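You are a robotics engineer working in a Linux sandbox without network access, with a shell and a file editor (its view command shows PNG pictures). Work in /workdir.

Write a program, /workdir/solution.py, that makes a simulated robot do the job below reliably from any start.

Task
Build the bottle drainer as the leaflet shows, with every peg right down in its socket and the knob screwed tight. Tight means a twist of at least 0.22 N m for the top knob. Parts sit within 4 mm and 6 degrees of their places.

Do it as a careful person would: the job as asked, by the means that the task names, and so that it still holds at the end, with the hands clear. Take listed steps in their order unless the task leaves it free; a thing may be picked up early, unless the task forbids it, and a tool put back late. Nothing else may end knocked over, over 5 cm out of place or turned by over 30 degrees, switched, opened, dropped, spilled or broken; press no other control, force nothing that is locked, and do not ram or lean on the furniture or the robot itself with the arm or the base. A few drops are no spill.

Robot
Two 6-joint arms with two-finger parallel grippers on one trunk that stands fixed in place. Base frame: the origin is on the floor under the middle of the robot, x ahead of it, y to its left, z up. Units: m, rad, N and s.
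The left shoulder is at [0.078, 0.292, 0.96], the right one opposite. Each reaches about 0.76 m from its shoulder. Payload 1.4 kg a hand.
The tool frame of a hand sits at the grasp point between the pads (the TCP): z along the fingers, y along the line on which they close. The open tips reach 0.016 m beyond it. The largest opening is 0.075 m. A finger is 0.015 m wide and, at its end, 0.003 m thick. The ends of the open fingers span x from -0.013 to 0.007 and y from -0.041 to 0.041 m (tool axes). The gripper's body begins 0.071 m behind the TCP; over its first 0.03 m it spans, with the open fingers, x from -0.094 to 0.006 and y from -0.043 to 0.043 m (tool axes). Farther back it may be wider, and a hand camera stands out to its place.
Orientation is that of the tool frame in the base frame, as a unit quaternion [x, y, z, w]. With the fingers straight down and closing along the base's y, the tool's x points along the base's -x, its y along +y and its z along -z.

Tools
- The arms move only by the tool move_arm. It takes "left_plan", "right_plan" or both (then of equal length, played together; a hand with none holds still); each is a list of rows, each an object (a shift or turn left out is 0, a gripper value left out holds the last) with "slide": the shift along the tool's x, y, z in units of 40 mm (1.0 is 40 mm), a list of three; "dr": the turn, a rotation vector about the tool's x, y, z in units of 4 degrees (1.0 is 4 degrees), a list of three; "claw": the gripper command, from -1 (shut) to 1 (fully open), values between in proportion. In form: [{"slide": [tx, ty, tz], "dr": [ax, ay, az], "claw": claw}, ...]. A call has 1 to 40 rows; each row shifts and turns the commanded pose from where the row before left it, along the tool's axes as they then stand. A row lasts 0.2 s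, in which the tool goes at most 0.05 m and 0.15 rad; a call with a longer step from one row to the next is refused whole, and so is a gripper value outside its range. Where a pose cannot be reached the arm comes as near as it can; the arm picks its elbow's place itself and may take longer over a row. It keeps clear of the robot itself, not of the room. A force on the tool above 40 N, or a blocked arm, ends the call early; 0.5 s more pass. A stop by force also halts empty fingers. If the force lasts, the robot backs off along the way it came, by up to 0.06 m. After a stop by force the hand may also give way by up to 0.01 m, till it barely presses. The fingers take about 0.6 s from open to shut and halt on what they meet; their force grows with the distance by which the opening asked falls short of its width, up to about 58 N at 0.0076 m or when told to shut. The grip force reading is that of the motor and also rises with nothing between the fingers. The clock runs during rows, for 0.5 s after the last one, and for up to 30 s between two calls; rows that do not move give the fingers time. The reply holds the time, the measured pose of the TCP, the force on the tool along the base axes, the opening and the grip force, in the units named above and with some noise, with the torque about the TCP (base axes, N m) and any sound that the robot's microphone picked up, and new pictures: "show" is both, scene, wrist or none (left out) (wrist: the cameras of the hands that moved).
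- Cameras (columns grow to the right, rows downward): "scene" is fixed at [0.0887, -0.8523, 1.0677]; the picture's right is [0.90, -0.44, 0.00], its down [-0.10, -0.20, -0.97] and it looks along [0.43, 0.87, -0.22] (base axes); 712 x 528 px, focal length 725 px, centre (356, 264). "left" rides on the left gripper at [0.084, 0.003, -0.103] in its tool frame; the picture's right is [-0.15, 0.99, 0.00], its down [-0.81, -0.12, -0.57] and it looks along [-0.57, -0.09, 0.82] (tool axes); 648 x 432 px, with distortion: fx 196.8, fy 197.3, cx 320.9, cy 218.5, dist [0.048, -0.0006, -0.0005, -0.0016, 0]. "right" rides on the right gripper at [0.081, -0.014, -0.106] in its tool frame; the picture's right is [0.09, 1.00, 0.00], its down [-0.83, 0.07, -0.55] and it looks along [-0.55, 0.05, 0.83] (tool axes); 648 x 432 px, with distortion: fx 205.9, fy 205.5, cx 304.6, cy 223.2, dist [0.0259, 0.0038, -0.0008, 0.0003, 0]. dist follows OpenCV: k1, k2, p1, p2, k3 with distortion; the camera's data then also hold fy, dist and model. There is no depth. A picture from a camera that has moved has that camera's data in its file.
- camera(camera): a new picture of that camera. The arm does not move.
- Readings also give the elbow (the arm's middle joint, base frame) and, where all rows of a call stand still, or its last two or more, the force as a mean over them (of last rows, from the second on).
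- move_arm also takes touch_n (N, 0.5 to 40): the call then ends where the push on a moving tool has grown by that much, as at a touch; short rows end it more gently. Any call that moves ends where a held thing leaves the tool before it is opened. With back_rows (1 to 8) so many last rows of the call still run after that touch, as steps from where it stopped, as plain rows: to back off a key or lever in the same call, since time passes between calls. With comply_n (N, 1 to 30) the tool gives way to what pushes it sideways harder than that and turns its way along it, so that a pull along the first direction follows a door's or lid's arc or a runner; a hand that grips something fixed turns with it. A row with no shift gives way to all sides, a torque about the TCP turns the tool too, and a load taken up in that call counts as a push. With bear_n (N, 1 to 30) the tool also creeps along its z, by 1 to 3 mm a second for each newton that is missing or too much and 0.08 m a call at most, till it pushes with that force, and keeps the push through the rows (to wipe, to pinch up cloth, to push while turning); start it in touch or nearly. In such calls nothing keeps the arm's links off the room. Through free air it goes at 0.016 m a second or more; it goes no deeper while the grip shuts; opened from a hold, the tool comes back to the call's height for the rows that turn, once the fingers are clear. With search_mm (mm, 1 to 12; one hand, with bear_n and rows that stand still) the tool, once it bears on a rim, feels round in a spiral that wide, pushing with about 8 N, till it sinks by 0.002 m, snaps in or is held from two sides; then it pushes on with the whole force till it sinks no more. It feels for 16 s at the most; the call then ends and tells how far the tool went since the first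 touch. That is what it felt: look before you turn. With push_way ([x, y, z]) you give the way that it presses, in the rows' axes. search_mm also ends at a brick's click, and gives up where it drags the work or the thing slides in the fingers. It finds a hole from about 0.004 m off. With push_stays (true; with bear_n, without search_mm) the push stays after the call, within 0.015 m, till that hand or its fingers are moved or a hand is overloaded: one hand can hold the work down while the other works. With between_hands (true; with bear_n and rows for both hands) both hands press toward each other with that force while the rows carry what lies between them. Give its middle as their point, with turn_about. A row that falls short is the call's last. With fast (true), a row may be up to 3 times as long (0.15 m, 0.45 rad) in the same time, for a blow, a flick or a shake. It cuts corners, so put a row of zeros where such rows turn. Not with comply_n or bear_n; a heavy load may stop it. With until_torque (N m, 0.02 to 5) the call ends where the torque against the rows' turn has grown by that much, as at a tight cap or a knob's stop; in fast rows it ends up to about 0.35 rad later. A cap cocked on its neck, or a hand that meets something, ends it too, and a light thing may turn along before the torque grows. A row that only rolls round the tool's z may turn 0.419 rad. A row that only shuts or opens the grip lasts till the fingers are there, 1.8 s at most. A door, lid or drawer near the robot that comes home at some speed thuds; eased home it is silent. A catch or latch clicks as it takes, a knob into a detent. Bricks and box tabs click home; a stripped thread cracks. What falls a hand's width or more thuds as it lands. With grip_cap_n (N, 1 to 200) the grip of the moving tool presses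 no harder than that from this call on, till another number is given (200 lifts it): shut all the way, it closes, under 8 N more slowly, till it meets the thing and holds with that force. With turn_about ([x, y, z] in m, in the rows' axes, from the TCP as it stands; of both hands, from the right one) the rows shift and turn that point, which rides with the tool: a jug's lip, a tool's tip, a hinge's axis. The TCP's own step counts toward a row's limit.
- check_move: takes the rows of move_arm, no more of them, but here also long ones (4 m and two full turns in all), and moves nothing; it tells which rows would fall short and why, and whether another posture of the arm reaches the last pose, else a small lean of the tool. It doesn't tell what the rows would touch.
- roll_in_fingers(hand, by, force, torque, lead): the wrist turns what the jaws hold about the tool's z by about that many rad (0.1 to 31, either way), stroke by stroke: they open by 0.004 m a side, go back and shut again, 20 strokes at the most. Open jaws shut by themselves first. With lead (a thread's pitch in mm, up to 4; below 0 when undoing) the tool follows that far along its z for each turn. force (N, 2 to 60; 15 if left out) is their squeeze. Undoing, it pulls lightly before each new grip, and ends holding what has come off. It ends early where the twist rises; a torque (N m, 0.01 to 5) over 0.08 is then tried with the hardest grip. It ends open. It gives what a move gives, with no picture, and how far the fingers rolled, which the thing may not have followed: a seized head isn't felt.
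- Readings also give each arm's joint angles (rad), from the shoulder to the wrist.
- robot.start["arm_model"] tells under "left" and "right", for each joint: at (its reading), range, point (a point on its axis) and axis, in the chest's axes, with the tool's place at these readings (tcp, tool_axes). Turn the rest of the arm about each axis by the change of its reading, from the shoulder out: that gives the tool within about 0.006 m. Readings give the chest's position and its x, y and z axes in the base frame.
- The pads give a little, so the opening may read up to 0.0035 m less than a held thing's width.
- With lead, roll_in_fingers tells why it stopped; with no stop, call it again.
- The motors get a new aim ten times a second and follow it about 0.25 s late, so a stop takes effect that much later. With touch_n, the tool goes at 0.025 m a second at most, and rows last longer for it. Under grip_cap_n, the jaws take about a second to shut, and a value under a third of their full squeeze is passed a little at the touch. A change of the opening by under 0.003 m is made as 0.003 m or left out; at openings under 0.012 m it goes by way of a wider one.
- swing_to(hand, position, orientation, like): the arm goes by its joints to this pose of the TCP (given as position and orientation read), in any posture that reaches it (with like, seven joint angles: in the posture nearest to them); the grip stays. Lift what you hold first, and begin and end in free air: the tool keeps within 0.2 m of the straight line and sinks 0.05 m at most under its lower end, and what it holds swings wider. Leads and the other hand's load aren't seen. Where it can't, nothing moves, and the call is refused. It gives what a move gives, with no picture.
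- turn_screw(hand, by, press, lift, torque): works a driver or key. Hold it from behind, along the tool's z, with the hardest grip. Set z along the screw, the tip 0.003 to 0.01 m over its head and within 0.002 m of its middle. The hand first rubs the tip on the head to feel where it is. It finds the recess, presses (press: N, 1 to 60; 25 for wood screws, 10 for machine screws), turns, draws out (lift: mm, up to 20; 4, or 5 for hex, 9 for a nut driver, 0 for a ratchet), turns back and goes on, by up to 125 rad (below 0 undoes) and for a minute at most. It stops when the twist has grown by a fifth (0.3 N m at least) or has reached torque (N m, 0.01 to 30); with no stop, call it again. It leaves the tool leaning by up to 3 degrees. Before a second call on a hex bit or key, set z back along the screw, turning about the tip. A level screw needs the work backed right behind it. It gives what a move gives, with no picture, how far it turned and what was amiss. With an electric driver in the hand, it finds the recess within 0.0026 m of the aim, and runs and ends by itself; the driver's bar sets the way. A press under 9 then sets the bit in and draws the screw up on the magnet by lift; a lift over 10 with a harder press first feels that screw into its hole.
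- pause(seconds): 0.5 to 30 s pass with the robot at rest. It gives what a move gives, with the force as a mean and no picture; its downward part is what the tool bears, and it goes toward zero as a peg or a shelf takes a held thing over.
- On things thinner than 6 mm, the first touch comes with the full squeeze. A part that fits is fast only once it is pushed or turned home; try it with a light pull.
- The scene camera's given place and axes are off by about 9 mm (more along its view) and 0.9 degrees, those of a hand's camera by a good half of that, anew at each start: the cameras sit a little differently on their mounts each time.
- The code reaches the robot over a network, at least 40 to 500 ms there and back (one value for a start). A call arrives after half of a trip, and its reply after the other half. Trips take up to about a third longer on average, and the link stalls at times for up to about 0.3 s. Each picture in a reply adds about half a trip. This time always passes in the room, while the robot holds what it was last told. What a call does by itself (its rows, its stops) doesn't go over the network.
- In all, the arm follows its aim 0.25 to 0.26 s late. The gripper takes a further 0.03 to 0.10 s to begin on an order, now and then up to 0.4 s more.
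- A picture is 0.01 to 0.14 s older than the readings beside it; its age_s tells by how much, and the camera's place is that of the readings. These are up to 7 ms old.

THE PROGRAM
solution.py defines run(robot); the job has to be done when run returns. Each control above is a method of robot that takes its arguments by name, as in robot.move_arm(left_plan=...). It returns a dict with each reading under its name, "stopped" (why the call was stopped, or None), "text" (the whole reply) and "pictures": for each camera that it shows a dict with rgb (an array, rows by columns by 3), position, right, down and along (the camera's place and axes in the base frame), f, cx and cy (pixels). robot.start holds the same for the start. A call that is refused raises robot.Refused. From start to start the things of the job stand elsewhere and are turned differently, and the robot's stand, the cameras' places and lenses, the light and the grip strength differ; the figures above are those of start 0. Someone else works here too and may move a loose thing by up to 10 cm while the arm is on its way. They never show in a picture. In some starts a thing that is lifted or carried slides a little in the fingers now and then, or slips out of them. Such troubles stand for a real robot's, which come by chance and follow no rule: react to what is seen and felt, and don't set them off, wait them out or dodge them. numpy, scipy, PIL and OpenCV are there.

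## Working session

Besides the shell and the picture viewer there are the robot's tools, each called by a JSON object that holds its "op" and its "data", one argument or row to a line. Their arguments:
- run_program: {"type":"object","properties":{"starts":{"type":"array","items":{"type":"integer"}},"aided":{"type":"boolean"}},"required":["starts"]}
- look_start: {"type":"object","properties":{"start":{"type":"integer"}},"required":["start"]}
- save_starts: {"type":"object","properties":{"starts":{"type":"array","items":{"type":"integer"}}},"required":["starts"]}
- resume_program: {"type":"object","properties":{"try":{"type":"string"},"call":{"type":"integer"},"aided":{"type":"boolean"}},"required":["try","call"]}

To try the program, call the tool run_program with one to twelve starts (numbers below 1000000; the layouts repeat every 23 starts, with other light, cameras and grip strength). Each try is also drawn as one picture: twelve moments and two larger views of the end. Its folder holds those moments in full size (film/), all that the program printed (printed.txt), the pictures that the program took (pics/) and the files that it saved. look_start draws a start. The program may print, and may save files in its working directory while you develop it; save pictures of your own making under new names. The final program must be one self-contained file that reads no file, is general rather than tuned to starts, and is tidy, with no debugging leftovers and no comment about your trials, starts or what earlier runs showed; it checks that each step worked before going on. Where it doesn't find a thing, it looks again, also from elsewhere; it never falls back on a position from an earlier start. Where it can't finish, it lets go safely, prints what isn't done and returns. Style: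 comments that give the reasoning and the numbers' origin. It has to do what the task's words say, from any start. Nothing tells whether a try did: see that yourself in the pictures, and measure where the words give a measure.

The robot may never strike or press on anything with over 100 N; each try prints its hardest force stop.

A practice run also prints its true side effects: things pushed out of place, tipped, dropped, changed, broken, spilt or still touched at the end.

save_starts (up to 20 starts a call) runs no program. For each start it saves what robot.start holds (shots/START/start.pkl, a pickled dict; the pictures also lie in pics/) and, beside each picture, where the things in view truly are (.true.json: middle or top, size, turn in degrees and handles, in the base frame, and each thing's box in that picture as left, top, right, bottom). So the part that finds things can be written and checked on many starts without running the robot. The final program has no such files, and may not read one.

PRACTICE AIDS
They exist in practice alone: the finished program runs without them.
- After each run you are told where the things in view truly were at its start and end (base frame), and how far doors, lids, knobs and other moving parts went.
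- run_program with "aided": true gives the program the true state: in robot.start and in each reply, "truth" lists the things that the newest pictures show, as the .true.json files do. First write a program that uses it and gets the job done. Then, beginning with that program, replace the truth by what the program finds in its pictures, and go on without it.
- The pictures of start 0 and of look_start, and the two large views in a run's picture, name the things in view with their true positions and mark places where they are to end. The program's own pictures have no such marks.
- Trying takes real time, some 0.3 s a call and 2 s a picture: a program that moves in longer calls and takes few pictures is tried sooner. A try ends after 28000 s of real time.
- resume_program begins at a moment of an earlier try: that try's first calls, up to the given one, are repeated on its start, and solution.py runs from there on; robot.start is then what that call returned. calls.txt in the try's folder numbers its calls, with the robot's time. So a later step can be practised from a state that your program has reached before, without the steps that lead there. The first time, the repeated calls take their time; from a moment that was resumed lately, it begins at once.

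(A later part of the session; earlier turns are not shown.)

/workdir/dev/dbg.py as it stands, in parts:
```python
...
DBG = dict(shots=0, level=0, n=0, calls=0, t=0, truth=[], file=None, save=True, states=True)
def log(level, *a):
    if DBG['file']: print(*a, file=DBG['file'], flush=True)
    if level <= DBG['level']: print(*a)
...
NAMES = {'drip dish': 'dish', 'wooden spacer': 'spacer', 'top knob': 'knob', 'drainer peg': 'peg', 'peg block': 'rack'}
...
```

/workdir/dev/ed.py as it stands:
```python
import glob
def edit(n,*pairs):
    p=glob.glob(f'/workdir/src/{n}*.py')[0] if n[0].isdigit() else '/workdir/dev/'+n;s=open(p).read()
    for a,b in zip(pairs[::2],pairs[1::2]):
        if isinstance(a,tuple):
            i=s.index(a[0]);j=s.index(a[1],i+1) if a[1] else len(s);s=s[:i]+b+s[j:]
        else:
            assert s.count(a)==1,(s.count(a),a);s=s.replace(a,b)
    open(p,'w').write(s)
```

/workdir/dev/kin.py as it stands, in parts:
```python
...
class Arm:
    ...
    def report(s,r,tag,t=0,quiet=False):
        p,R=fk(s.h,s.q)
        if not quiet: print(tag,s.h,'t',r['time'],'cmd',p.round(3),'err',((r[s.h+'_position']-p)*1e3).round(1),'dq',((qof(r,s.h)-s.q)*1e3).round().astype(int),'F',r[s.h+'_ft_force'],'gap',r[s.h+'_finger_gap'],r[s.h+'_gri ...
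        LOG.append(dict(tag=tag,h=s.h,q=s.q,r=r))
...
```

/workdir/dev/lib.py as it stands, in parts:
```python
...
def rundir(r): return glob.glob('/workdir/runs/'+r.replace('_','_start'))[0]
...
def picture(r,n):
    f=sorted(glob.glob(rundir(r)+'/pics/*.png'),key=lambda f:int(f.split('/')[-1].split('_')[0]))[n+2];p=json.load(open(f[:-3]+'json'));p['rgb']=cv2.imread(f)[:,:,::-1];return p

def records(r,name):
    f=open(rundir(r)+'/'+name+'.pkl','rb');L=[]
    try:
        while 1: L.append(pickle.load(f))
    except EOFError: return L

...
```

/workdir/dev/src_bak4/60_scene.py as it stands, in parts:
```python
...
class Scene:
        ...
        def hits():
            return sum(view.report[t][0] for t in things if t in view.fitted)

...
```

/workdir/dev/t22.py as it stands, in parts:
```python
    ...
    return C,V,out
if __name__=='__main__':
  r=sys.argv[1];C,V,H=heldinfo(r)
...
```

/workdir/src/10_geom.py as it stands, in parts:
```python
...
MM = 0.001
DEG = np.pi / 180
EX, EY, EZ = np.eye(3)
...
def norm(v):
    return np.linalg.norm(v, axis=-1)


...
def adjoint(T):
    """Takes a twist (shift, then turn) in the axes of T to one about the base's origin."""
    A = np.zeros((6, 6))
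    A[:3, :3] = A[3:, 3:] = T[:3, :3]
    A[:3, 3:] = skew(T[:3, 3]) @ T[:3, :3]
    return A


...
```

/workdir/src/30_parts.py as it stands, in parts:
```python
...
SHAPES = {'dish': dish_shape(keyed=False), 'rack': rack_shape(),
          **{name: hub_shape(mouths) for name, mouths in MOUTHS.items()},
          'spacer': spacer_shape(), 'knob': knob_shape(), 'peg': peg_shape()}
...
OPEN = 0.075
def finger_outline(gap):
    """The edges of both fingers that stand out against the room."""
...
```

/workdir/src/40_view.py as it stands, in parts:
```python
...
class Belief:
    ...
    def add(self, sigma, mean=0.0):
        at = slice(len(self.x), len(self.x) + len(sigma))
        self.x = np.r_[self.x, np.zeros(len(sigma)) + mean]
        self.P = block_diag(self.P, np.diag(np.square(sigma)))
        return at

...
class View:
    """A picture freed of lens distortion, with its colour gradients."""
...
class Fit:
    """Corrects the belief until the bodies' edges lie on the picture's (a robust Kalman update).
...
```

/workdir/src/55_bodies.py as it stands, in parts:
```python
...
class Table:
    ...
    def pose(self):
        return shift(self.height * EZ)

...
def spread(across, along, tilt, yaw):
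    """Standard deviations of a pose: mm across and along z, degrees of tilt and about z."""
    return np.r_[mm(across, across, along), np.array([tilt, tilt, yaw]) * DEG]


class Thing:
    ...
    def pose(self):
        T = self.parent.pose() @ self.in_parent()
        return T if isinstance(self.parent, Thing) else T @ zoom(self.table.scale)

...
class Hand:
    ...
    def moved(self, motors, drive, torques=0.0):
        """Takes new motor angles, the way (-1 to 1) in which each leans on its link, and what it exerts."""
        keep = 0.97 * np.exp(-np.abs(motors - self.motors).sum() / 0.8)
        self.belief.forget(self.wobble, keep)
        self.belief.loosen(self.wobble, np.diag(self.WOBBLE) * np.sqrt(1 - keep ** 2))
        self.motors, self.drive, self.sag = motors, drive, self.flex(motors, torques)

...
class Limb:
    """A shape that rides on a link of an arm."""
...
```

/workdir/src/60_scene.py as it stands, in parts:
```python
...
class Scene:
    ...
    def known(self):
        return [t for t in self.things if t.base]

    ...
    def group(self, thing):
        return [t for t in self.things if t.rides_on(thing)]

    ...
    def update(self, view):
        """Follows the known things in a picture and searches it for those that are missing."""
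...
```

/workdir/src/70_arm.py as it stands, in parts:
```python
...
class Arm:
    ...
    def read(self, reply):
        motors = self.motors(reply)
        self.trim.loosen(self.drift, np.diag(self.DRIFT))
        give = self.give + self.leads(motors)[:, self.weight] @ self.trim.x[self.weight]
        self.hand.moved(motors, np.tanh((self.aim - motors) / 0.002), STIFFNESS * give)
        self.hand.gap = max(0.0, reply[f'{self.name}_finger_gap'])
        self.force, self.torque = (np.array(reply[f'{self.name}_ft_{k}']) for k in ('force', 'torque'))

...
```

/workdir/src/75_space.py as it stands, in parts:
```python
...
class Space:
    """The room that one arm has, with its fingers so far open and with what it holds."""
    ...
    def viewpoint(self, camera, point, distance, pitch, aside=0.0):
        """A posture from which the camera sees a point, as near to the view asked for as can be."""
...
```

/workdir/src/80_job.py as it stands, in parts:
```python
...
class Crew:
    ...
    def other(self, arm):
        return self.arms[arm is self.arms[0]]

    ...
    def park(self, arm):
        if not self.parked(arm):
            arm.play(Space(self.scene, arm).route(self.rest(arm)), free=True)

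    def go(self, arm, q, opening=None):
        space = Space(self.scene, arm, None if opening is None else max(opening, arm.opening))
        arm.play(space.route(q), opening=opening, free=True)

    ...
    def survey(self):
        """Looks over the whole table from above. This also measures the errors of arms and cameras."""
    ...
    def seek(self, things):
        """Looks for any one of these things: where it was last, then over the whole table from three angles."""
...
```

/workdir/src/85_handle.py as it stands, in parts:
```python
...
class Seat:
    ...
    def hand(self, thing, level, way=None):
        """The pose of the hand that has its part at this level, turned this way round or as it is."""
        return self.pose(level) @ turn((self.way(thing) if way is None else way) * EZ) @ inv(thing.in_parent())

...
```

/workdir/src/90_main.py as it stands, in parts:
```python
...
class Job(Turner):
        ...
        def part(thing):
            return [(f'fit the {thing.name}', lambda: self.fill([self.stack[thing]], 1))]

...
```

{"op": "run_program", "data": {
  "starts": [46,47,48,49,50,51,52,53,54,55,56,57],
  "aided": true
}}

```text
start 46: the program ran to its end; ended at 50 s after 26 calls; force stops 0; side effects: none; picture: runs/027_start46/film.png
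truly, at the start (base frame, m): drip dish middle [0.528, 0.068, 0.821], turned 103.0 degrees; green hub middle [0.663, 0.302, 0.745], turned 139.0 degrees; red hub middle [0.385, -0.205, 0.745], turned -156.0 degrees; drainer peg middle [0.457, 0.347, 0.781], turned 25.0 degrees; drainer peg middle [0.505, 0.364, 0.781], turned 122.0 degrees; drainer peg middle [0.472, 0.304, 0.781], turned -92.0 degrees; drainer peg middle [0.521, 0.321, 0.781], turned 155.0 degrees; drainer peg middle [0.488, 0.26, 0.781], turned -114.0 degrees; drainer peg middle [0.536, 0.277, 0.781], turned 56.0 degrees; drainer peg middle [0.503, -0.199, 0.781], turned 107.0 degrees; drainer peg middle [0.553, -0.21, 0.781], turned 155.0 degrees; drainer peg middle [0.494, -0.244, 0.781], turned -107.0 degrees; drainer peg middle [0.544, -0.255, 0.781], turned 65.0 degrees; drainer peg middle [0.484, -0.289, 0.781], turned 137.0 degrees; drainer peg middle [0.534, -0.3, 0.781], turned 88.0 degrees; wooden spacer middle [0.733, -0.239, 0.745], turned 170.0 degrees
truly, at the end (base frame, m): drip dish middle [0.528, 0.068, 0.821], turned 103.0 degrees; green hub middle [0.663, 0.302, 0.745], turned 139.0 degrees; red hub middle [0.385, -0.205, 0.745], turned -156.0 degrees; drainer peg middle [0.457, 0.347, 0.781], turned 25.0 degrees; drainer peg middle [0.505, 0.364, 0.781], turned 122.0 degrees; drainer peg middle [0.472, 0.304, 0.781], turned -92.0 degrees; drainer peg middle [0.521, 0.321, 0.781], turned 155.0 degrees; drainer peg middle [0.488, 0.26, 0.781], turned -114.0 degrees; drainer peg middle [0.536, 0.277, 0.781], turned 56.0 degrees; drainer peg middle [0.503, -0.199, 0.781], turned 107.0 degrees; drainer peg middle [0.553, -0.21, 0.781], turned 155.0 degrees; drainer peg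 middle [0.494, -0.244, 0.781], turned -107.0 degrees; drainer peg middle [0.544, -0.255, 0.781], turned 65.0 degrees; drainer peg middle [0.484, -0.289, 0.781], turned 137.0 degrees; drainer peg middle [0.534, -0.3, 0.781], turned 88.0 degrees; wooden spacer middle [0.733, -0.239, 0.745], turned 170.0 degrees

start 47: the program ran to its end; ended at 60 s after 26 calls; force stops 0; side effects: none; picture: runs/027_start47/film.png
truly, at the start (base frame, m): drip dish middle [0.518, -0.08, 0.823], turned -175.0 degrees; green hub middle [0.738, -0.171, 0.747], turned 77.0 degrees; red hub middle [0.708, 0.171, 0.747], turned 151.0 degrees; drainer peg middle [0.5, 0.217, 0.783], turned 154.0 degrees; drainer peg middle [0.551, 0.21, 0.783], turned -76.0 degrees; drainer peg middle [0.493, 0.172, 0.783], turned 173.0 degrees; drainer peg middle [0.544, 0.164, 0.783], turned 94.0 degrees; drainer peg middle [0.486, 0.126, 0.783], turned -8.0 degrees; drainer peg middle [0.537, 0.118, 0.783], turned 92.0 degrees; drainer peg middle [0.505, -0.33, 0.783], turned 147.0 degrees; drainer peg middle [0.491, -0.374, 0.783], turned 162.0 degrees; drainer peg middle [0.54, -0.39, 0.783], turned -81.0 degrees; drainer peg middle [0.477, -0.419, 0.783], turned 17.0 degrees; drainer peg middle [0.526, -0.434, 0.783], turned -61.0 degrees; wooden spacer middle [0.695, 0.285, 0.747], turned -108.0 degrees; top knob middle [0.6, -0.415, 0.736], turned -110.0 degrees
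truly, at the end (base frame, m): drip dish middle [0.518, -0.08, 0.823], turned -175.0 degrees; green hub middle [0.738, -0.171, 0.747], turned 77.0 degrees; red hub middle [0.708, 0.171, 0.747], turned 151.0 degrees; drainer peg middle [0.5, 0.217, 0.783], turned 154.0 degrees; drainer peg middle [0.551, 0.21, 0.783], turned -76.0 degrees; drainer peg middle [0.493, 0.172, 0.783], turned 173.0 degrees; drainer peg middle [0.544, 0.164, 0.783], turned 94.0 degrees; drainer peg middle [0.486, 0.126, 0.783], turned -8.0 degrees; drainer peg middle [0.537, 0.118, 0.783], turned 92.0 degrees; drainer peg middle [0.505, -0.33, 0.783], turned 147.0 degrees; drainer peg middle [0.554, -0.346, 0.783], turned -144.0 degrees; drainer peg middle [0.491, -0.374, 0.783], turned 162.0 degrees; drainer peg middle [0.54, -0.39, 0.783], turned -81.0 degrees; drainer peg middle [0.477, -0.419, 0.783], turned 17.0 degrees; drainer peg middle [0.526, -0.434, 0.783], turned -61.0 degrees; wooden spacer middle [0.695, 0.285, 0.747], turned -108.0 degrees

start 48: the program ran to its end; ended at 50 s after 26 calls; force stops 0; side effects: none; picture: runs/027_start48/film.png
truly, at the start (base frame, m): drip dish middle [0.556, 0.007, 0.829], turned -116.0 degrees; green hub middle [0.638, -0.206, 0.749], turned 43.0 degrees; red hub middle [0.648, 0.182, 0.749], turned -68.0 degrees; drainer peg middle [0.433, 0.295, 0.787], turned -148.0 degrees; drainer peg middle [0.487, 0.294, 0.787], turned 114.0 degrees; drainer peg middle [0.432, 0.247, 0.787], turned -175.0 degrees; drainer peg middle [0.486, 0.246, 0.787], turned 117.0 degrees; drainer peg middle [0.431, 0.198, 0.787], turned 33.0 degrees; drainer peg middle [0.485, 0.197, 0.787], turned 51.0 degrees; drainer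 peg middle [0.456, -0.17, 0.787], turned 16.0 degrees; drainer peg middle [0.506, -0.19, 0.787], turned -23.0 degrees; drainer peg middle [0.438, -0.215, 0.787], turned -133.0 degrees; drainer peg middle [0.489, -0.235, 0.787], turned 2.0 degrees; drainer peg middle [0.421, -0.26, 0.787], turned 99.0 degrees; drainer peg middle [0.471, -0.28, 0.787], turned 19.0 degrees; wooden spacer middle [0.723, -0.314, 0.749], turned 106.0 degrees
truly, at the end (base frame, m): drip dish middle [0.556, 0.007, 0.829], turned -116.0 degrees; green hub middle [0.638, -0.206, 0.749], turned 43.0 degrees; red hub middle [0.648, 0.182, 0.749], turned -68.0 degrees; drainer peg middle [0.433, 0.295, 0.787], turned -148.0 degrees; drainer peg middle [0.487, 0.294, 0.787], turned 114.0 degrees; drainer peg middle [0.432, 0.247, 0.787], turned -175.0 degrees; drainer peg middle [0.486, 0.246, 0.787], turned 117.0 degrees; drainer peg middle [0.431, 0.198, 0.787], turned 33.0 degrees; drainer peg middle [0.485, 0.197, 0.787], turned 51.0 degrees; drainer peg middle [0.456, -0.17, 0.787], turned 16.0 degrees; drainer peg middle [0.506, -0.19, 0.787], turned -23.0 degrees; drainer peg middle [0.438, -0.215, 0.787], turned -133.0 degrees; drainer peg middle [0.489, -0.235, 0.787], turned 2.0 degrees; drainer peg middle [0.421, -0.26, 0.787], turned 99.0 degrees; drainer peg middle [0.471, -0.28, 0.787], turned 19.0 degrees; wooden spacer middle [0.723, -0.314, 0.749], turned 106.0 degrees

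start 49: the program ran to its end; ended at 60 s after 26 calls; force stops 0; side effects: none; picture: runs/027_start49/film.png
truly, at the start (base frame, m): drip dish middle [0.462, -0.093, 0.822], turned -29.0 degrees; green hub middle [0.539, 0.405, 0.749], turned 17.0 degrees; red hub middle [0.695, -0.3, 0.749], turned 17.0 degrees; drainer peg middle [0.435, 0.206, 0.784], turned 72.0 degrees; drainer peg middle [0.481, 0.224, 0.784], turned 140.0 degrees; drainer peg middle [0.452, 0.164, 0.784], turned 176.0 degrees; drainer peg middle [0.498, 0.183, 0.784], turned 176.0 degrees; drainer peg middle [0.469, 0.123, 0.784], turned 138.0 degrees; drainer peg middle [0.514, 0.141, 0.784], turned -71.0 degrees; drainer peg middle [0.435, -0.316, 0.784], turned 149.0 degrees; drainer peg middle [0.469, -0.281, 0.784], turned 38.0 degrees; drainer peg middle [0.468, -0.347, 0.784], turned 172.0 degrees; drainer peg middle [0.502, -0.311, 0.784], turned -96.0 degrees; drainer peg middle [0.5, -0.378, 0.784], turned 8.0 degrees; drainer peg middle [0.534, -0.342, 0.784], turned 86.0 degrees; wooden spacer middle [0.62, 0.268, 0.749], turned -124.0 degrees
truly, at the end (base frame, m): drip dish middle [0.462, -0.093, 0.822], turned -29.0 degrees; green hub middle [0.539, 0.405, 0.749], turned 17.0 degrees; red hub middle [0.695, -0.3, 0.749], turned 17.0 degrees; drainer peg middle [0.435, 0.206, 0.784], turned 72.0 degrees; drainer peg middle [0.481, 0.224, 0.784], turned 140.0 degrees; drainer peg middle [0.452, 0.164, 0.784], turned 176.0 degrees; drainer peg middle [0.498, 0.183, 0.784], turned 176.0 degrees; drainer peg middle [0.469, 0.123, 0.784], turned 138.0 degrees; drainer peg middle [0.514, 0.141, 0.784], turned -71.0 degrees; drainer peg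 middle [0.435, -0.316, 0.784], turned 149.0 degrees; drainer peg middle [0.469, -0.281, 0.784], turned 38.0 degrees; drainer peg middle [0.468, -0.347, 0.784], turned 172.0 degrees; drainer peg middle [0.502, -0.311, 0.784], turned -96.0 degrees; drainer peg middle [0.5, -0.378, 0.784], turned 8.0 degrees; drainer peg middle [0.534, -0.342, 0.784], turned 86.0 degrees; wooden spacer middle [0.62, 0.268, 0.749], turned -124.0 degrees

start 50: the program ran to its end; ended at 56 s after 26 calls; force stops 0; side effects: none; picture: runs/027_start50/film.png
truly, at the start (base frame, m): drip dish middle [0.527, -0.038, 0.812], turned -177.0 degrees; green hub middle [0.632, 0.203, 0.742], turned 110.0 degrees; red hub middle [0.478, -0.244, 0.742], turned -137.0 degrees; drainer peg middle [0.45, 0.266, 0.775], turned 96.0 degrees; drainer peg middle [0.492, 0.288, 0.775], turned 151.0 degrees; drainer peg middle [0.47, 0.228, 0.775], turned 158.0 degrees; drainer peg middle [0.512, 0.25, 0.775], turned -18.0 degrees; drainer peg middle [0.491, 0.19, 0.775], turned 143.0 degrees; drainer peg middle [0.533, 0.212, 0.775], turned 123.0 degrees; drainer peg middle [0.287, -0.221, 0.775], turned 60.0 degrees; drainer peg middle [0.335, -0.223, 0.775], turned -155.0 degrees; drainer peg middle [0.285, -0.264, 0.775], turned -47.0 degrees; drainer peg middle [0.333, -0.266, 0.775], turned -19.0 degrees; drainer peg middle [0.283, -0.307, 0.775], turned 18.0 degrees; drainer peg middle [0.331, -0.309, 0.775], turned 149.0 degrees; wooden spacer middle [0.535, -0.44, 0.742], turned 101.0 degrees
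truly, at the end (base frame, m): drip dish middle [0.527, -0.038, 0.812], turned -177.0 degrees; green hub middle [0.632, 0.203, 0.742], turned 110.0 degrees; red hub middle [0.478, -0.244, 0.742], turned -137.0 degrees; drainer peg middle [0.45, 0.266, 0.775], turned 96.0 degrees; drainer peg middle [0.492, 0.288, 0.775], turned 151.0 degrees; drainer peg middle [0.47, 0.228, 0.775], turned 158.0 degrees; drainer peg middle [0.512, 0.25, 0.775], turned -18.0 degrees; drainer peg middle [0.491, 0.19, 0.775], turned 143.0 degrees; drainer peg middle [0.533, 0.212, 0.775], turned 123.0 degrees; drainer peg middle [0.287, -0.221, 0.775], turned 60.0 degrees; drainer peg middle [0.335, -0.223, 0.775], turned -155.0 degrees; drainer peg middle [0.285, -0.264, 0.775], turned -47.0 degrees; drainer peg middle [0.333, -0.266, 0.775], turned -19.0 degrees; drainer peg middle [0.283, -0.307, 0.775], turned 18.0 degrees; drainer peg middle [0.331, -0.309, 0.775], turned 149.0 degrees; wooden spacer middle [0.535, -0.44, 0.742], turned 101.0 degrees

start 51: the program ran to its end; ended at 52 s after 26 calls; force stops 0; side effects: none; picture: runs/027_start51/film.png
truly, at the start (base frame, m): drip dish middle [0.501, -0.036, 0.817], turned -97.0 degrees; green hub middle [0.661, -0.255, 0.742], turned 87.0 degrees; red hub middle [0.614, 0.155, 0.742], turned 56.0 degrees; drainer peg middle [0.383, 0.245, 0.778], turned -1.0 degrees; drainer peg middle [0.434, 0.254, 0.778], turned -85.0 degrees; drainer peg middle [0.392, 0.2, 0.778], turned 34.0 degrees; drainer peg middle [0.442, 0.209, 0.778], turned 74.0 degrees; drainer peg middle [0.4, 0.154, 0.778], turned 109.0 degrees; drainer peg middle [0.45, 0.163, 0.778], turned 148.0 degrees; drainer peg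 middle [0.374, -0.274, 0.778], turned 54.0 degrees; drainer peg middle [0.425, -0.281, 0.778], turned 173.0 degrees; drainer peg middle [0.367, -0.319, 0.778], turned 156.0 degrees; drainer peg middle [0.418, -0.327, 0.778], turned -56.0 degrees; drainer peg middle [0.361, -0.364, 0.778], turned 86.0 degrees; drainer peg middle [0.411, -0.372, 0.778], turned 155.0 degrees; wooden spacer middle [0.468, 0.112, 0.742], turned -105.0 degrees
truly, at the end (base frame, m): drip dish middle [0.501, -0.036, 0.817], turned -97.0 degrees; green hub middle [0.661, -0.255, 0.742], turned 87.0 degrees; red hub middle [0.614, 0.155, 0.742], turned 56.0 degrees; drainer peg middle [0.383, 0.245, 0.778], turned -1.0 degrees; drainer peg middle [0.434, 0.254, 0.778], turned -85.0 degrees; drainer peg middle [0.392, 0.2, 0.778], turned 34.0 degrees; drainer peg middle [0.442, 0.209, 0.778], turned 74.0 degrees; drainer peg middle [0.4, 0.154, 0.778], turned 109.0 degrees; drainer peg middle [0.45, 0.163, 0.778], turned 148.0 degrees; drainer peg middle [0.374, -0.274, 0.778], turned 54.0 degrees; drainer peg middle [0.425, -0.281, 0.778], turned 173.0 degrees; drainer peg middle [0.367, -0.319, 0.778], turned 156.0 degrees; drainer peg middle [0.418, -0.327, 0.778], turned -56.0 degrees; drainer peg middle [0.361, -0.364, 0.778], turned 86.0 degrees; drainer peg middle [0.411, -0.372, 0.778], turned 155.0 degrees; wooden spacer middle [0.468, 0.112, 0.742], turned -105.0 degrees

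start 52: the program ran to its end; ended at 51 s after 26 calls; force stops 0; side effects: none; picture: runs/027_start52/film.png
truly, at the start (base frame, m): drip dish middle [0.501, -0.002, 0.827], turned -105.0 degrees; green hub middle [0.644, 0.201, 0.753], turned 130.0 degrees; red hub middle [0.729, -0.056, 0.753], turned -105.0 degrees; drainer peg middle [0.485, 0.291, 0.788], turned -56.0 degrees; drainer peg middle [0.534, 0.282, 0.788], turned 149.0 degrees; drainer peg middle [0.477, 0.246, 0.788], turned -60.0 degrees; drainer peg middle [0.526, 0.237, 0.788], turned -161.0 degrees; drainer peg middle [0.469, 0.202, 0.788], turned 90.0 degrees; drainer peg middle [0.518, 0.193, 0.788], turned 33.0 degrees; drainer peg middle [0.393, -0.199, 0.788], turned -133.0 degrees; drainer peg middle [0.443, -0.202, 0.788], turned -86.0 degrees; drainer peg middle [0.391, -0.244, 0.788], turned -96.0 degrees; drainer peg middle [0.441, -0.247, 0.788], turned -107.0 degrees; drainer peg middle [0.388, -0.289, 0.788], turned -7.0 degrees; drainer peg middle [0.438, -0.292, 0.788], turned 137.0 degrees; wooden spacer middle [0.398, 0.219, 0.753], turned 15.0 degrees
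truly, at the end (base frame, m): drip dish middle [0.501, -0.002, 0.827], turned -105.0 degrees; green hub middle [0.644, 0.201, 0.753], turned 130.0 degrees; red hub middle [0.729, -0.056, 0.753], turned -105.0 degrees; drainer peg middle [0.485, 0.291, 0.788], turned -56.0 degrees; drainer peg middle [0.534, 0.282, 0.788], turned 149.0 degrees; drainer peg middle [0.477, 0.246, 0.788], turned -60.0 degrees; drainer peg middle [0.526, 0.237, 0.788], turned -161.0 degrees; drainer peg middle [0.469, 0.202, 0.788], turned 90.0 degrees; drainer peg middle [0.518, 0.193, 0.788], turned 33.0 degrees; drainer peg middle [0.393, -0.199, 0.788], turned -133.0 degrees; drainer peg middle [0.443, -0.202, 0.788], turned -86.0 degrees; drainer peg middle [0.391, -0.244, 0.788], turned -96.0 degrees; drainer peg middle [0.441, -0.247, 0.788], turned -107.0 degrees; drainer peg middle [0.388, -0.289, 0.788], turned -7.0 degrees; drainer peg middle [0.438, -0.292, 0.788], turned 137.0 degrees; wooden spacer middle [0.398, 0.219, 0.753], turned 15.0 degrees

start 53: the program ran to its end; ended at 54 s after 26 calls; force stops 0; side effects: none; picture: runs/027_start53/film.png
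truly, at the start (base frame, m): drip dish middle [0.7, -0.118, 0.818], turned 80.0 degrees; green hub middle [0.694, 0.306, 0.741], turned 167.0 degrees; red hub middle [0.498, -0.428, 0.741], turned 151.0 degrees; drainer peg middle [0.551, 0.234, 0.777], turned -106.0 degrees; drainer peg middle [0.603, 0.232, 0.777], turned 52.0 degrees; drainer peg middle [0.549, 0.188, 0.777], turned -101.0 degrees; drainer peg middle [0.601, 0.186, 0.777], turned -157.0 degrees; drainer peg middle [0.548, 0.141, 0.777], turned 148.0 degrees; drainer peg middle [0.599, 0.14, 0.777], turned -108.0 degrees; drainer peg middle [0.44, -0.202, 0.777], turned -120.0 degrees; drainer peg middle [0.488, -0.183, 0.777], turned 126.0 degrees; drainer peg middle [0.458, -0.246, 0.777], turned -109.0 degrees; drainer peg middle [0.506, -0.226, 0.777], turned -104.0 degrees; drainer peg middle [0.475, -0.289, 0.777], turned -58.0 degrees; drainer peg middle [0.523, -0.27, 0.777], turned 42.0 degrees; wooden spacer middle [0.472, 0.056, 0.741], turned -64.0 degrees
truly, at the end (base frame, m): drip dish middle [0.7, -0.118, 0.818], turned 80.0 degrees; green hub middle [0.694, 0.306, 0.741], turned 167.0 degrees; red hub middle [0.498, -0.428, 0.741], turned 151.0 degrees; drainer peg middle [0.551, 0.234, 0.777], turned -106.0 degrees; drainer peg middle [0.603, 0.232, 0.777], turned 52.0 degrees; drainer peg middle [0.549, 0.188, 0.777], turned -101.0 degrees; drainer peg middle [0.601, 0.186, 0.777], turned -157.0 degrees; drainer peg middle [0.548, 0.141, 0.777], turned 148.0 degrees; drainer peg middle [0.599, 0.14, 0.777], turned -108.0 degrees; drainer peg middle [0.44, -0.202, 0.777], turned -120.0 degrees; drainer peg middle [0.488, -0.183, 0.777], turned 126.0 degrees; drainer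 peg middle [0.458, -0.246, 0.777], turned -109.0 degrees; drainer peg middle [0.506, -0.226, 0.777], turned -104.0 degrees; drainer peg middle [0.475, -0.289, 0.777], turned -58.0 degrees; drainer peg middle [0.523, -0.27, 0.777], turned 42.0 degrees; wooden spacer middle [0.472, 0.056, 0.741], turned -64.0 degrees

start 54: the program ran to its end; ended at 52 s after 26 calls; force stops 0; side effects: none; picture: runs/027_start54/film.png
truly, at the start (base frame, m): drip dish middle [0.498, -0.079, 0.819], turned 175.0 degrees; green hub middle [0.709, -0.099, 0.74], turned -176.0 degrees; red hub middle [0.715, 0.231, 0.74], turned -47.0 degrees; drainer peg middle [0.485, 0.218, 0.778], turned -60.0 degrees; drainer peg middle [0.536, 0.232, 0.778], turned 7.0 degrees; drainer peg middle [0.498, 0.172, 0.778], turned 140.0 degrees; drainer peg middle [0.549, 0.186, 0.778], turned -133.0 degrees; drainer peg middle [0.51, 0.126, 0.778], turned 114.0 degrees; drainer peg middle [0.561, 0.14, 0.778], turned -148.0 degrees; drainer peg middle [0.443, -0.362, 0.778], turned -44.0 degrees; drainer peg middle [0.489, -0.335, 0.778], turned -135.0 degrees; drainer peg middle [0.468, -0.403, 0.778], turned 32.0 degrees; drainer peg middle [0.513, -0.376, 0.778], turned 11.0 degrees; drainer peg middle [0.492, -0.445, 0.778], turned -171.0 degrees; drainer peg middle [0.538, -0.417, 0.778], turned -166.0 degrees; wooden spacer middle [0.703, -0.498, 0.74], turned 90.0 degrees
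truly, at the end (base frame, m): drip dish middle [0.498, -0.079, 0.819], turned 175.0 degrees; green hub middle [0.709, -0.099, 0.74], turned -176.0 degrees; red hub middle [0.715, 0.231, 0.74], turned -47.0 degrees; drainer peg middle [0.485, 0.218, 0.778], turned -60.0 degrees; drainer peg middle [0.536, 0.232, 0.778], turned 7.0 degrees; drainer peg middle [0.498, 0.172, 0.778], turned 140.0 degrees; drainer peg middle [0.549, 0.186, 0.778], turned -133.0 degrees; drainer peg middle [0.51, 0.126, 0.778], turned 114.0 degrees; drainer peg middle [0.561, 0.14, 0.778], turned -148.0 degrees; drainer peg middle [0.443, -0.362, 0.778], turned -44.0 degrees; drainer peg middle [0.489, -0.335, 0.778], turned -135.0 degrees; drainer peg middle [0.468, -0.403, 0.778], turned 32.0 degrees; drainer peg middle [0.513, -0.376, 0.778], turned 11.0 degrees; drainer peg middle [0.492, -0.445, 0.778], turned -171.0 degrees; drainer peg middle [0.538, -0.417, 0.778], turned -166.0 degrees; wooden spacer middle [0.703, -0.498, 0.74], turned 90.0 degrees

start 55: the program ran to its end; ended at 44 s after 26 calls; force stops 0; side effects: none; picture: runs/027_start55/film.png
truly, at the start (base frame, m): drip dish middle [0.525, -0.076, 0.826], turned 67.0 degrees; green hub middle [0.65, 0.177, 0.756], turned -29.0 degrees; red hub middle [0.644, -0.296, 0.756], turned -112.0 degrees; drainer peg middle [0.504, 0.236, 0.789], turned 115.0 degrees; drainer peg middle [0.544, 0.212, 0.789], turned -21.0 degrees; drainer peg middle [0.482, 0.199, 0.789], turned 166.0 degrees; drainer peg middle [0.523, 0.175, 0.789], turned -3.0 degrees; drainer peg middle [0.461, 0.163, 0.789], turned -104.0 degrees; drainer peg middle [0.501, 0.139, 0.789], turned -3.0 degrees;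 drainer peg middle [0.405, -0.245, 0.789], turned 162.0 degrees; drainer peg middle [0.452, -0.238, 0.789], turned -76.0 degrees; drainer peg middle [0.411, -0.287, 0.789], turned 161.0 degrees; drainer peg middle [0.458, -0.28, 0.789], turned 107.0 degrees; drainer peg middle [0.417, -0.329, 0.789], turned -110.0 degrees; drainer peg middle [0.464, -0.322, 0.789], turned 164.0 degrees; wooden spacer middle [0.542, -0.246, 0.756], turned 128.0 degrees
truly, at the end (base frame, m): drip dish middle [0.525, -0.076, 0.826], turned 67.0 degrees; green hub middle [0.65, 0.177, 0.756], turned -29.0 degrees; red hub middle [0.644, -0.296, 0.756], turned -112.0 degrees; drainer peg middle [0.504, 0.236, 0.789], turned 115.0 degrees; drainer peg middle [0.544, 0.212, 0.789], turned -21.0 degrees; drainer peg middle [0.482, 0.199, 0.789], turned 166.0 degrees; drainer peg middle [0.523, 0.175, 0.789], turned -3.0 degrees; drainer peg middle [0.461, 0.163, 0.789], turned -104.0 degrees; drainer peg middle [0.501, 0.139, 0.789], turned -3.0 degrees; drainer peg middle [0.405, -0.245, 0.789], turned 162.0 degrees; drainer peg middle [0.452, -0.238, 0.789], turned -76.0 degrees; drainer peg middle [0.411, -0.287, 0.789], turned 161.0 degrees; drainer peg middle [0.458, -0.28, 0.789], turned 107.0 degrees; drainer peg middle [0.417, -0.329, 0.789], turned -110.0 degrees; drainer peg middle [0.464, -0.322, 0.789], turned 164.0 degrees; wooden spacer middle [0.542, -0.246, 0.756], turned 128.0 degrees

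start 56: the program ran to its end; ended at 52 s after 26 calls; force stops 0; side effects: none; picture: runs/027_start56/film.png
truly, at the start (base frame, m): drip dish middle [0.463, -0.101, 0.826], turned 106.0 degrees; green hub middle [0.66, 0.106, 0.748], turned 45.0 degrees; red hub middle [0.73, -0.125, 0.748], turned 87.0 degrees; drainer peg middle [0.516, 0.182, 0.785], turned -96.0 degrees; drainer peg middle [0.563, 0.158, 0.785], turned 30.0 degrees; drainer peg middle [0.494, 0.139, 0.785], turned 12.0 degrees; drainer peg middle [0.541, 0.115, 0.785], turned -84.0 degrees; drainer peg middle [0.473, 0.097, 0.785], turned -92.0 degrees; drainer peg middle [0.52, 0.073, 0.785], turned -110.0 degrees; drainer peg middle [0.455, -0.333, 0.785], turned -141.0 degrees; drainer peg middle [0.508, -0.333, 0.785], turned -73.0 degrees; drainer peg middle [0.455, -0.38, 0.785], turned 136.0 degrees; drainer peg middle [0.508, -0.38, 0.785], turned 19.0 degrees; drainer peg middle [0.454, -0.428, 0.785], turned 141.0 degrees; drainer peg middle [0.507, -0.428, 0.785], turned -129.0 degrees; wooden spacer middle [0.587, 0.218, 0.748], turned 131.0 degrees
truly, at the end (base frame, m): drip dish middle [0.463, -0.101, 0.826], turned 106.0 degrees; green hub middle [0.66, 0.106, 0.748], turned 45.0 degrees; red hub middle [0.73, -0.125, 0.748], turned 87.0 degrees; drainer peg middle [0.516, 0.182, 0.785], turned -96.0 degrees; drainer peg middle [0.563, 0.158, 0.785], turned 30.0 degrees; drainer peg middle [0.494, 0.139, 0.785], turned 12.0 degrees; drainer peg middle [0.541, 0.115, 0.785], turned -84.0 degrees; drainer peg middle [0.473, 0.097, 0.785], turned -92.0 degrees; drainer peg middle [0.52, 0.073, 0.785], turned -110.0 degrees; drainer peg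 middle [0.455, -0.333, 0.785], turned -141.0 degrees; drainer peg middle [0.508, -0.333, 0.785], turned -73.0 degrees; drainer peg middle [0.455, -0.38, 0.785], turned 136.0 degrees; drainer peg middle [0.508, -0.38, 0.785], turned 19.0 degrees; drainer peg middle [0.454, -0.428, 0.785], turned 141.0 degrees; drainer peg middle [0.507, -0.428, 0.785], turned -129.0 degrees; wooden spacer middle [0.587, 0.218, 0.748], turned 131.0 degrees

start 57: the program ran to its end; ended at 49 s after 26 calls; force stops 0; side effects: none; picture: runs/027_start57/film.png
truly, at the start (base frame, m): drip dish middle [0.475, -0.047, 0.83], turned -98.0 degrees; green hub middle [0.558, 0.22, 0.756], turned -166.0 degrees; red hub middle [0.543, -0.272, 0.756], turned 81.0 degrees; drainer peg middle [0.302, 0.275, 0.791], turned -32.0 degrees; drainer peg middle [0.35, 0.291, 0.791], turned 17.0 degrees; drainer peg middle [0.317, 0.233, 0.791], turned -78.0 degrees; drainer peg middle [0.364, 0.249, 0.791], turned -168.0 degrees; drainer peg middle [0.331, 0.19, 0.791], turned 179.0 degrees; drainer peg middle [0.379, 0.206, 0.791], turned 104.0 degrees; drainer peg middle [0.36, -0.24, 0.791], turned 10.0 degrees; drainer peg middle [0.409, -0.227, 0.791], turned -48.0 degrees; drainer peg middle [0.372, -0.284, 0.791], turned 56.0 degrees; drainer peg middle [0.42, -0.271, 0.791], turned 160.0 degrees; drainer peg middle [0.384, -0.327, 0.791], turned -40.0 degrees; drainer peg middle [0.432, -0.314, 0.791], turned -39.0 degrees; wooden spacer middle [0.67, -0.298, 0.756], turned 100.0 degrees
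truly, at the end (base frame, m): drip dish middle [0.475, -0.047, 0.83], turned -98.0 degrees; green hub middle [0.558, 0.22, 0.756], turned -166.0 degrees; red hub middle [0.543, -0.272, 0.756], turned 81.0 degrees; drainer peg middle [0.302, 0.275, 0.791], turned -32.0 degrees; drainer peg middle [0.35, 0.291, 0.791], turned 17.0 degrees; drainer peg middle [0.317, 0.233, 0.791], turned -78.0 degrees; drainer peg middle [0.364, 0.249, 0.791], turned -168.0 degrees; drainer peg middle [0.331, 0.19, 0.791], turned 179.0 degrees; drainer peg middle [0.379, 0.206, 0.791], turned 104.0 degrees; drainer peg middle [0.36, -0.24, 0.791], turned 10.0 degrees; drainer peg middle [0.409, -0.227, 0.791], turned -48.0 degrees; drainer peg middle [0.372, -0.284, 0.791], turned 56.0 degrees; drainer peg middle [0.42, -0.271, 0.791], turned 160.0 degrees; drainer peg middle [0.384, -0.327, 0.791], turned -40.0 degrees; drainer peg middle [0.432, -0.314, 0.791], turned -39.0 degrees; wooden spacer middle [0.67, -0.298, 0.756], turned 100.0 degrees
```

```bash
cd /workdir/dev; cat > e2.py <<'EOF'
from ed import edit
edit('55','''    """A hand's camera; it sits some millimetres and tenths of a degree off its stated place."""

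    def __init__(self, hand, picture):
        self.hand, self.at = hand, hand.belief.add([0.003, 0.003, 0.005, 0.005, 0.005, 0.005])
''','''    """A hand's camera; it sits some millimetres (most along its view) and half a degree off its stated place."""

    def __init__(self, hand, picture):
        self.hand, self.at = hand, hand.belief.add(spread(3.5, 6, 0.35, 0.35))
''','''        M[:6, self.at] = adjoint(self.pose())
        return M
''','''        M[:6, self.at] = adjoint(self.pose())
        return M

    def calibrate(self, views):
        """Finds how it sits from the open fingers' outline, starting from several distances to them."""
        belief, fingers = self.hand.belief, [Limb(self.hand, 6, finger_outline(OPEN))]
        prior, trials = belief.save(), []
        for k, along in enumerate(np.arange(-20, 21, 2) * MM):
            belief.restore(prior)
            belief.x[self.at] = np.r_[along * EZ, 0, 0, 0]
            Fit(belief, views[k % len(views)], fingers, [])
            belief.P = prior[1].copy()
            trials.append((np.mean([Fit(belief, view, fingers, [], 0).score for view in views]), belief.save()))
        log(1, '   fingers', [round(t[0], 2) for t in trials])
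        belief.restore(max(trials, key=lambda trial: trial[0])[1])
''')
edit('80',('    def survey(self):','    def seek('),'''    def survey(self):
        """Looks over the whole table from above. This also measures the errors of arms and cameras."""
        taken = []
        for arm in self.arms:
            self.park(self.other(arm))
            for x, y, pitch, aside in self.SURVEY:
                point, space = np.array([x, -arm.side * y, self.table.height]), Space(self.scene, arm)
                self.go(arm, space.viewpoint(arm.camera, point, 0.36, pitch * DEG, arm.side * aside * DEG))
                taken.append((arm.view(), [(a.hand.motors, a.hand.drive) for a in self.arms]))
        self.study(taken)

    def study(self, taken):
        """Finds the things in the survey's pictures.

        A picture that is fitted from a poor guess can mislead the next ones. So they are gone through
        in several orders, each time twice, and the result that agrees best with all of them is kept.
        """
        def go_through(pictures):
            for view, postures in pictures:
                for arm, posture in zip(self.arms, postures):
                    arm.hand.moved(*posture)
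                scene.update(view)
            return sum(hits - 0.35 * seen for view, _ in pictures for hits, seen, _ in view.report.values())

        scene, trials = self.scene, []
        for camera in scene.cameras:
            camera.calibrate([view for view, _ in taken if view.camera is camera])
        blank, prior = scene.save(), scene.belief.P.copy()
        for first in FIRSTS:
            scene.restore(blank)
            for _ in range(2):
                scene.belief.P = prior.copy()
                for thing in scene.standing():
                    thing.parent = None
                go_through(taken[first:] + taken[:first])
            trials.append((go_through(taken), scene.save()))
        log(1, '   study', [round(t[0]) for t in trials])
        DBG['trials'] = trials  # dev
        scene.restore(max(trials, key=lambda trial: trial[0])[1])

''')
edit('60','''    def located(self, thing):''','''    def standing(self):
        return [t for t in self.things if t.parent is self.table]

    def save(self):
        return self.belief.save(), [(t.parent, t.local, t.lost) for t in self.things]

    def restore(self, saved):
        self.belief.restore(saved[0])
        for thing, state in zip(self.things, saved[1]):
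            thing.parent, thing.local, thing.lost = state

    def located(self, thing):''','''        standing = [t for t in self.things if t.parent is self.table]
''','''        standing = self.standing()
''','''        before, trials = self.belief.save(), []
''','''        before, trials = self.save(), []
''',('            trials.append((fit.hits.sum() - 0.3','        return fit'),'''            trials.append((fit.hits.sum() - 0.3 * fit.seen.sum(), self.save(), fit))
            self.restore(before)
        log(1, '   likeliest', thing.name, [round(t[0]) for t in trials])
        _, after, fit = max(trials, key=lambda trial: trial[0])
        self.restore(after)
''','''        group, before, was = self.group(thing), self.belief.save(), (thing.parent, thing.local)
        best = None
''','''        group, before, best = self.group(thing), self.save(), None
''',('                best = merit, T, self.belief.save(), fit','            view.report.update(zip(group'),'''                best = merit, self.save(), fit
            self.restore(before)
        if best:
            _, after, fit = best
            self.restore(after)
            thing.lost = False
''')
edit('85','''        thing, was = seat.part, (seat.part.local, self.scene.belief.save())
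''','''        thing, before = seat.part, self.scene.save()
''','''        thing.local = was[0]
        self.scene.belief.restore(was[1])
''','''        self.scene.restore(before)
''')
EOF
python e2.py; cat > t32.py <<'EOF'
exec(open('lib.py').read())
import os
FIRSTS=eval(os.environ.get('F','(2,4,7,9)'))
def load(r):
    c=state(r,'000') if glob.glob(rundir(r)+'/s_000*') else state(r,'end')
    if glob.glob(rundir(r)+'/taken.pkl'): P=records(r,'taken')[0]
    else: P=[[s[:2] for s in v['state']] for v in records(r,'views')[:10]]
    return c,[(View(picture(r,n+1),c.arms[n//5].camera),P[n]) for n in range(10)]
def judge(c,T):
    E=[];N=[]
    for t in T:
        n=NAMES.get(t['name'],t['name']);k=[x for x in c.scene.known() if x.name==n and c.scene.located(x)]
        if n not in SHAPES: continue
        N.append(n[:3]);E.append(min((x.pose()[:2,3]-t['centre'][:2] for x in k),key=norm) if k else np.array([1,1.]))
    X=np.array([t['centre'][:2] for t in T if NAMES.get(t['name'],t['name']) in SHAPES])@[1,1j];E=np.array(E)@[1,1j];A=np.c_[X*0+1,X];w=np.abs(E)<.04
    for _ in range(5):
        R=np.abs(E-A@np.linalg.lstsq(A*w[:,None],E*w,rcond=None)[0]);w=1/(1+R/.003)*(R<.04)
    return '%s%.0f'%(N[R.argmax()],R.max()*1e3)+('' if c.scene.located(c.scene.knob) else 'K')
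if __name__=='__main__':
  runs=[os.path.basename(d).replace('start','') for d in sorted(glob.glob('/workdir/runs/02[4567]_*'))]
  runs=runs[int(sys.argv[1])::2] if len(sys.argv[1])==1 else sys.argv[1:]
  for r in runs:
    c,taken=load(r);T=records(r,'calls')[0][1]['truth'];t=time.time();c.study(taken);out=[]
    for m,s in DBG['trials']: c.scene.restore(s);out.append('%d:%s'%(m,judge(c,T)))
    print(r,'%.0fs'%(time.time()-t),*out,flush=True)
EOF
(OMP_NUM_THREADS=1 timeout 3000 python t32.py 0 > o0.txt 2>&1 & OMP_NUM_THREADS=1 timeout 3000 python t32.py 1 > o1.txt 2>&1 & sleep 420; cat o0.txt o1.txt)
```

```text
024_0 121s 2286:gre1 2302:spa1 2300:spa2 2302:spa1
024_10 115s 2241:peg1 2230:spa1 2232:peg1 2250:peg1
024_21 132s 2010:red2 2009:red2 2011:red2 2011:red2
024_1 127s 2257:red1 2264:spa1 2255:red1 2263:red1
024_16 131s 1938:gre1 1961:gre1 1972:gre1 1958:peg1
024_6 110s 2333:gre1 2329:red1 2331:gre1 2333:gre1
```

```bash
cd /workdir/dev; python sum.py 026 | grep -v "^==" | wc -l; for s in 38 40 39 30 31 43; do python sum.py 026_$s; done; cat > t33.py <<'EOF'
# true proudness of the pegs at the end of runs
exec(open('lib.py').read())
import os
for d in sorted(glob.glob('/workdir/runs/'+sys.argv[1]+'_*')):
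    r=os.path.basename(d).replace('start','');C=records(r,'calls');best={}
    T=[x['truth'] for n,x in C if x.get('truth')][-1]
    dish=[t for t in T if 'dish' in t['name']]
    if not dish: continue
    sc=(dish[0]['size'][0]+dish[0]['size'][2])/.435
    hubs=[t for t in T if 'hub' in t['name']];out=[]
    for t in T:
        if 'drainer peg' in t['name']:
            e=[]
            for h in hubs:
                v=np.array(t['centre'])-h['centre'];rr=norm(v[:2])-(.04145+.0295*np.sin(35*DEG))*sc;z=v[2]+.0275*sc-(.0334+.0295*np.cos(35*DEG))*sc
                e.append(np.array([rr*np.sin(35*DEG)+z*np.cos(35*DEG),rr*np.cos(35*DEG)-z*np.sin(35*DEG)]))
            out.append(min(e,key=norm)[0])
    print(r,(np.sort(out)*1e3).round(1))
EOF
OMP_NUM_THREADS=1 python t33.py 026;OMP_NUM_THREADS=1 python t33.py 025
```

```text
81
== 026_start38
P30 c65 the green g T0 i(-0,0,-6) i(-2,1,-28) PR0.6T
P38 c99 peg 1 g i(-1,-1,-6) p10(-2,1,-2.2) PR21.0T PR6.8F PR-0.3T
P65 c233 peg 5 g T0 i(-1,1,-6) p10(-1,-0,-1.0) PR-0.4T
P74 c278 peg 6 g T0 i(-0,2,-5) p22(-2,-0,-0.2) PR2.2T
P76 c284 ove the g PR2.8T PR0.8T PR7.6T PR0.3T PR4.1F PR4.5F PR4.0T PR-0.0T PR2.7F PR1.5T
P80 c295 eve peg r PR2.4T PR3.4F PR7.3F PR0.4T
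P101 c373 the knob t T-2 PR7.6T
P154 c559 the knob k T0 T0 T0 T0 T0 T0 T0 T0 T0 T0 T0 T0 T0 T0 T0 T0 T0 T0 T0 T0 T0 T0 T0 T0 T0 T-21
P187 c723 peg 5 r T1 i(-0,0,-6) p16(-3,-1,-2.6) PR-1.0T
P197 c771 peg 6 r T1 i(-0,1,-6) p13(-2,0,-3.0) PR-0.9T
P199 c777 ove the r PR-0.3T PR24.3F PR0.2T PR0.1T PR26.7F PR-0.1T PR-0.1T PR-0.2T
== 026_start40
P60 c218 peg 5 g T0 i(-1,1,-5) p19(1,-2,0.0) PR1.7T
P67 c250 peg 6 g F:rack i(0,0,-6) p16(-3,0,-3.0) PR-0.6T
P69 c256 ove the g PR0.8T PR0.4T PR-0.3T PR1.4F PR0.4T PR0.0T PR3.3T
P71 c262 eve peg r PR6.1F PR2.5T
P89 c330 the knob t PR8.4T
P130 c473 the knob k T0 T0 T0 T0 T0 T0 T0 T0 T0 T0 T0 T0 T0 T0 T0 T0 T0 T0 T0 T-99
P163 c636 peg 5 r T3 i(-0,-0,-8) p13(-2,-1,-0.3) PR-0.3T
P171 c670 ove the r PR0.6F PR0.4T PR1.9T PR-1.1T PR-0.1T PR-0.7F PR0.7T PR-0.8T
== 026_start39
P55 c190 peg 4 g T0 i(-1,2,-7) p16(-4,-1,-6.9) PR-1.0T
P68 c255 peg 5 g T0 i(-2,5,-2) !!did not go in i(0,1,-6) p22(-3,-6,-12.3) PR-0.8T
P77 c300 peg 6 g T1 i(-0,1,-6) p13(-2,-1,-3.6) PR-1.4T
P79 c306 ove the g PR-0.6T PR-0.1T PR0.0T PR0.9T PR0.1T PR3.2F PR-0.5T
P107 c410 the knob t T0 S1 !!slid in the fingers PR6.8T
P150 c560 the knob k T0 T0 T0 T0 T0 T0 T0 T0 T0 T0 T0 T0 T0 T0 T0 T0 T0 T0 T0 T0 T-22
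P183 c725 peg 5 r T1 i(-0,0,-6) p10(-2,-1,-1.8) PR-0.3T
P190 c758 ove the r PR-0.2T PR0.1T PR0.2T PR-1.3T PR-0.2T PR0.2T
== 026_start30
P32 c73 the green g T-3 S1 i(1,0,-9) i(-1,1,-18) i(-1,-0,-11) i(-2,1,-25) i(-0,0,-13) i(-2,2,-37) PR0.7T
P65 c235 peg 5 g T0 i(-1,0,-7) p13(-3,0,-4.5) PR-0.8T
P74 c278 peg 6 g T4 i(-0,1,-7) p10(-2,0,-4.1) PR-1.0T
P76 c284 ove the g PR0.5F PR-0.0T PR1.7T PR-0.0F PR0.9T PR0.1T PR0.0T PR0.1T
P100 c368 the knob t T0 S1 !!slid in the fingers PR9.5T
P159 c574 the knob k T0 T0 T0 T0 T0 T0 T0 T0 T0 T0 T0 T0 T0 T0 T0 T0 T0 T0 T0 T0 T0 T0 T0 T0 T0 T0 T0 T0 T-78
P195 c764 peg 5 r T4 T2 i(-0,0,-8) p10(-0,-0,-0.4) PR-1.3T
P203 c800 ove the r PR-2.7F PR0.5T PR0.1T PR6.8F PR0.0T PR-0.1T PR0.6T PR-0.2T
== 026_start31
P30 c63 the green g T0 i(0,-0,-9) i(1,-1,-31) PR0.2T
P40 c111 peg 1 g i(-4,3,-2) !!did not go in i(-0,0,-7) p13(-2,-2,-1.9) PR-0.9T
P75 c290 peg 6 g T11 i(-1,1,-6) p19(-5,0,-1.1) PR11.4T PR1.6F PR1.2T
P77 c296 ove the g PR1.6T PR5.1T PR0.0F PR0.6T PR-1.9T PR-1.4F PR1.4F PR1.2T
P97 c367 the knob t PR6.5T
P138 c510 the knob k T0 T0 T0 T0 T0 T0 T0 T0 T0 T0 T0 T0 T0 T0 T0 T0 T0 T0 T0 T0
P165 c652 peg 4 r T4 i(-1,-0,-8) p13(-0,-1,-2.2) PR-1.7T
P173 c687 peg 5 r i(-1,0,-6) p10(-2,-2,-2.1) PR26.1F PR3.5F PR0.1T
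P188 c756 peg 6 r T6 i(-1,0,-7) p10(-0,-3,-2.4) PR4.0T PR1.3F PR1.4F PR2.1F PR3.9F PR2.7F PR0.8T
P190 c762 ove the r PR25.8F PR0.0T PR0.3T PR-1.3T PR-0.6T PR0.2T PR0.3T
== 026_start43
P64 c241 peg 5 g T2 i(-4,3,-1) !!did not go in i(-0,0,-4) p25(-3,-2,0.4) PR-1.2T
P72 c277 ove the g PR-0.3T PR-0.2T PR-0.3T PR0.1T PR0.3T PR1.5F PR-0.0T
P91 c348 the knob t PR9.4T
P134 c498 the knob k T0 T0 T0 T0 T0 T0 T0 T0 T0 T0 T0 T0 T0 T0 T0 T0 T0 T0 T0 T0 T-21
P167 c667 peg 5 r T2 i(-0,0,-9) p10(0,-1,-0.2) PR-0.8T
P175 c700 ove the r PR-0.8T PR-1.0T PR-0.3T PR-0.4T PR0.0F PR-0.1T PR0.2T
026_10 [-0.3 -0.1  0.1  0.1  0.1  0.2  0.2  0.3  0.5  0.5  0.6  0.7]
026_24 [-0.2  0.1  0.1  0.2  0.2  0.2  0.3  0.4  0.5  0.6  1.   1. ]
026_30 [-0.5 -0.2 -0.2 -0.2 -0.1 -0.1 -0.1  0.   0.1  0.2  0.2  0.2]
026_31 [-0.   0.   0.   0.1  0.2  0.2  0.3  0.3  0.3  0.5  0.6  1.5]
026_38 [-0.4 -0.3 -0.3 -0.3 -0.2  0.1  0.1  0.2  0.2  0.3  0.5  3.5]
026_39 [-1.  -0.6 -0.6 -0.6 -0.5 -0.5 -0.3 -0.2 -0.1 -0.   0.3  0.5]
026_40 [0.2 0.2 0.4 0.4 0.4 0.4 0.5 0.6 0.6 0.6 0.8 3.2]
026_41 [ 35.7  41.9  46.5  60.   66.7  68.2  68.8  84.1  91.4  91.5  92.8 452.6]
026_42 [ 34.9  41.4  56.1  64.6  68.1  69.3  80.4  85.5  91.7 106.  116.7 128.7]
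026_43 [-0.1 -0.1  0.   0.2  0.2  0.2  0.3  0.3  0.5  0.5  0.5  0.7]
026_45 [-0.2 -0.1 -0.1 -0.1 -0.1  0.1  0.1  0.2  0.2  0.3  0.3  0.3]
025_10 [  0.1   0.3   0.3   0.3   0.3   0.3   0.6  18.9  41.6  68.9  95.9 104.9]
025_11 [-0.4 -0.2 -0.1 -0.1 -0.1  0.1  0.1  0.1  0.2  0.2  0.3  0.6]
025_12 [-0.9 -0.6 -0.4 -0.3 -0.3 -0.2  0.2  0.2  0.5  0.6  0.6  0.8]
025_13 [-0.6 -0.3 -0.3 -0.3 -0.3 -0.3 -0.2 -0.1 -0.1  0.   0.   0. ]
025_14 [-0.2 -0.2 -0.1 -0.1  0.   0.   0.2  0.3  0.6  0.6  0.6  0.7]
025_2 [-0.5 -0.3 -0.2 -0.2 -0.2 -0.1 -0.1  0.   0.3  0.7  1.   1.1]
025_3 [-1.  -0.7 -0.5 -0.5 -0.3 -0.2  0.   0.1  0.2  0.4  0.4  1. ]
025_4 [-0.8 -0.2  0.1  0.1  0.1  0.2  0.2  0.2  0.2  0.3  0.6  0.9]
025_5 [-0.9 -0.6 -0.6 -0.3 -0.3 -0.3 -0.3 -0.1  0.2  0.2  0.3  0.5]
025_9 [-0.8 -0.6 -0.3 -0.3 -0.3 -0.2 -0.2 -0.2 -0.2 -0.1 -0.   0.4]
```

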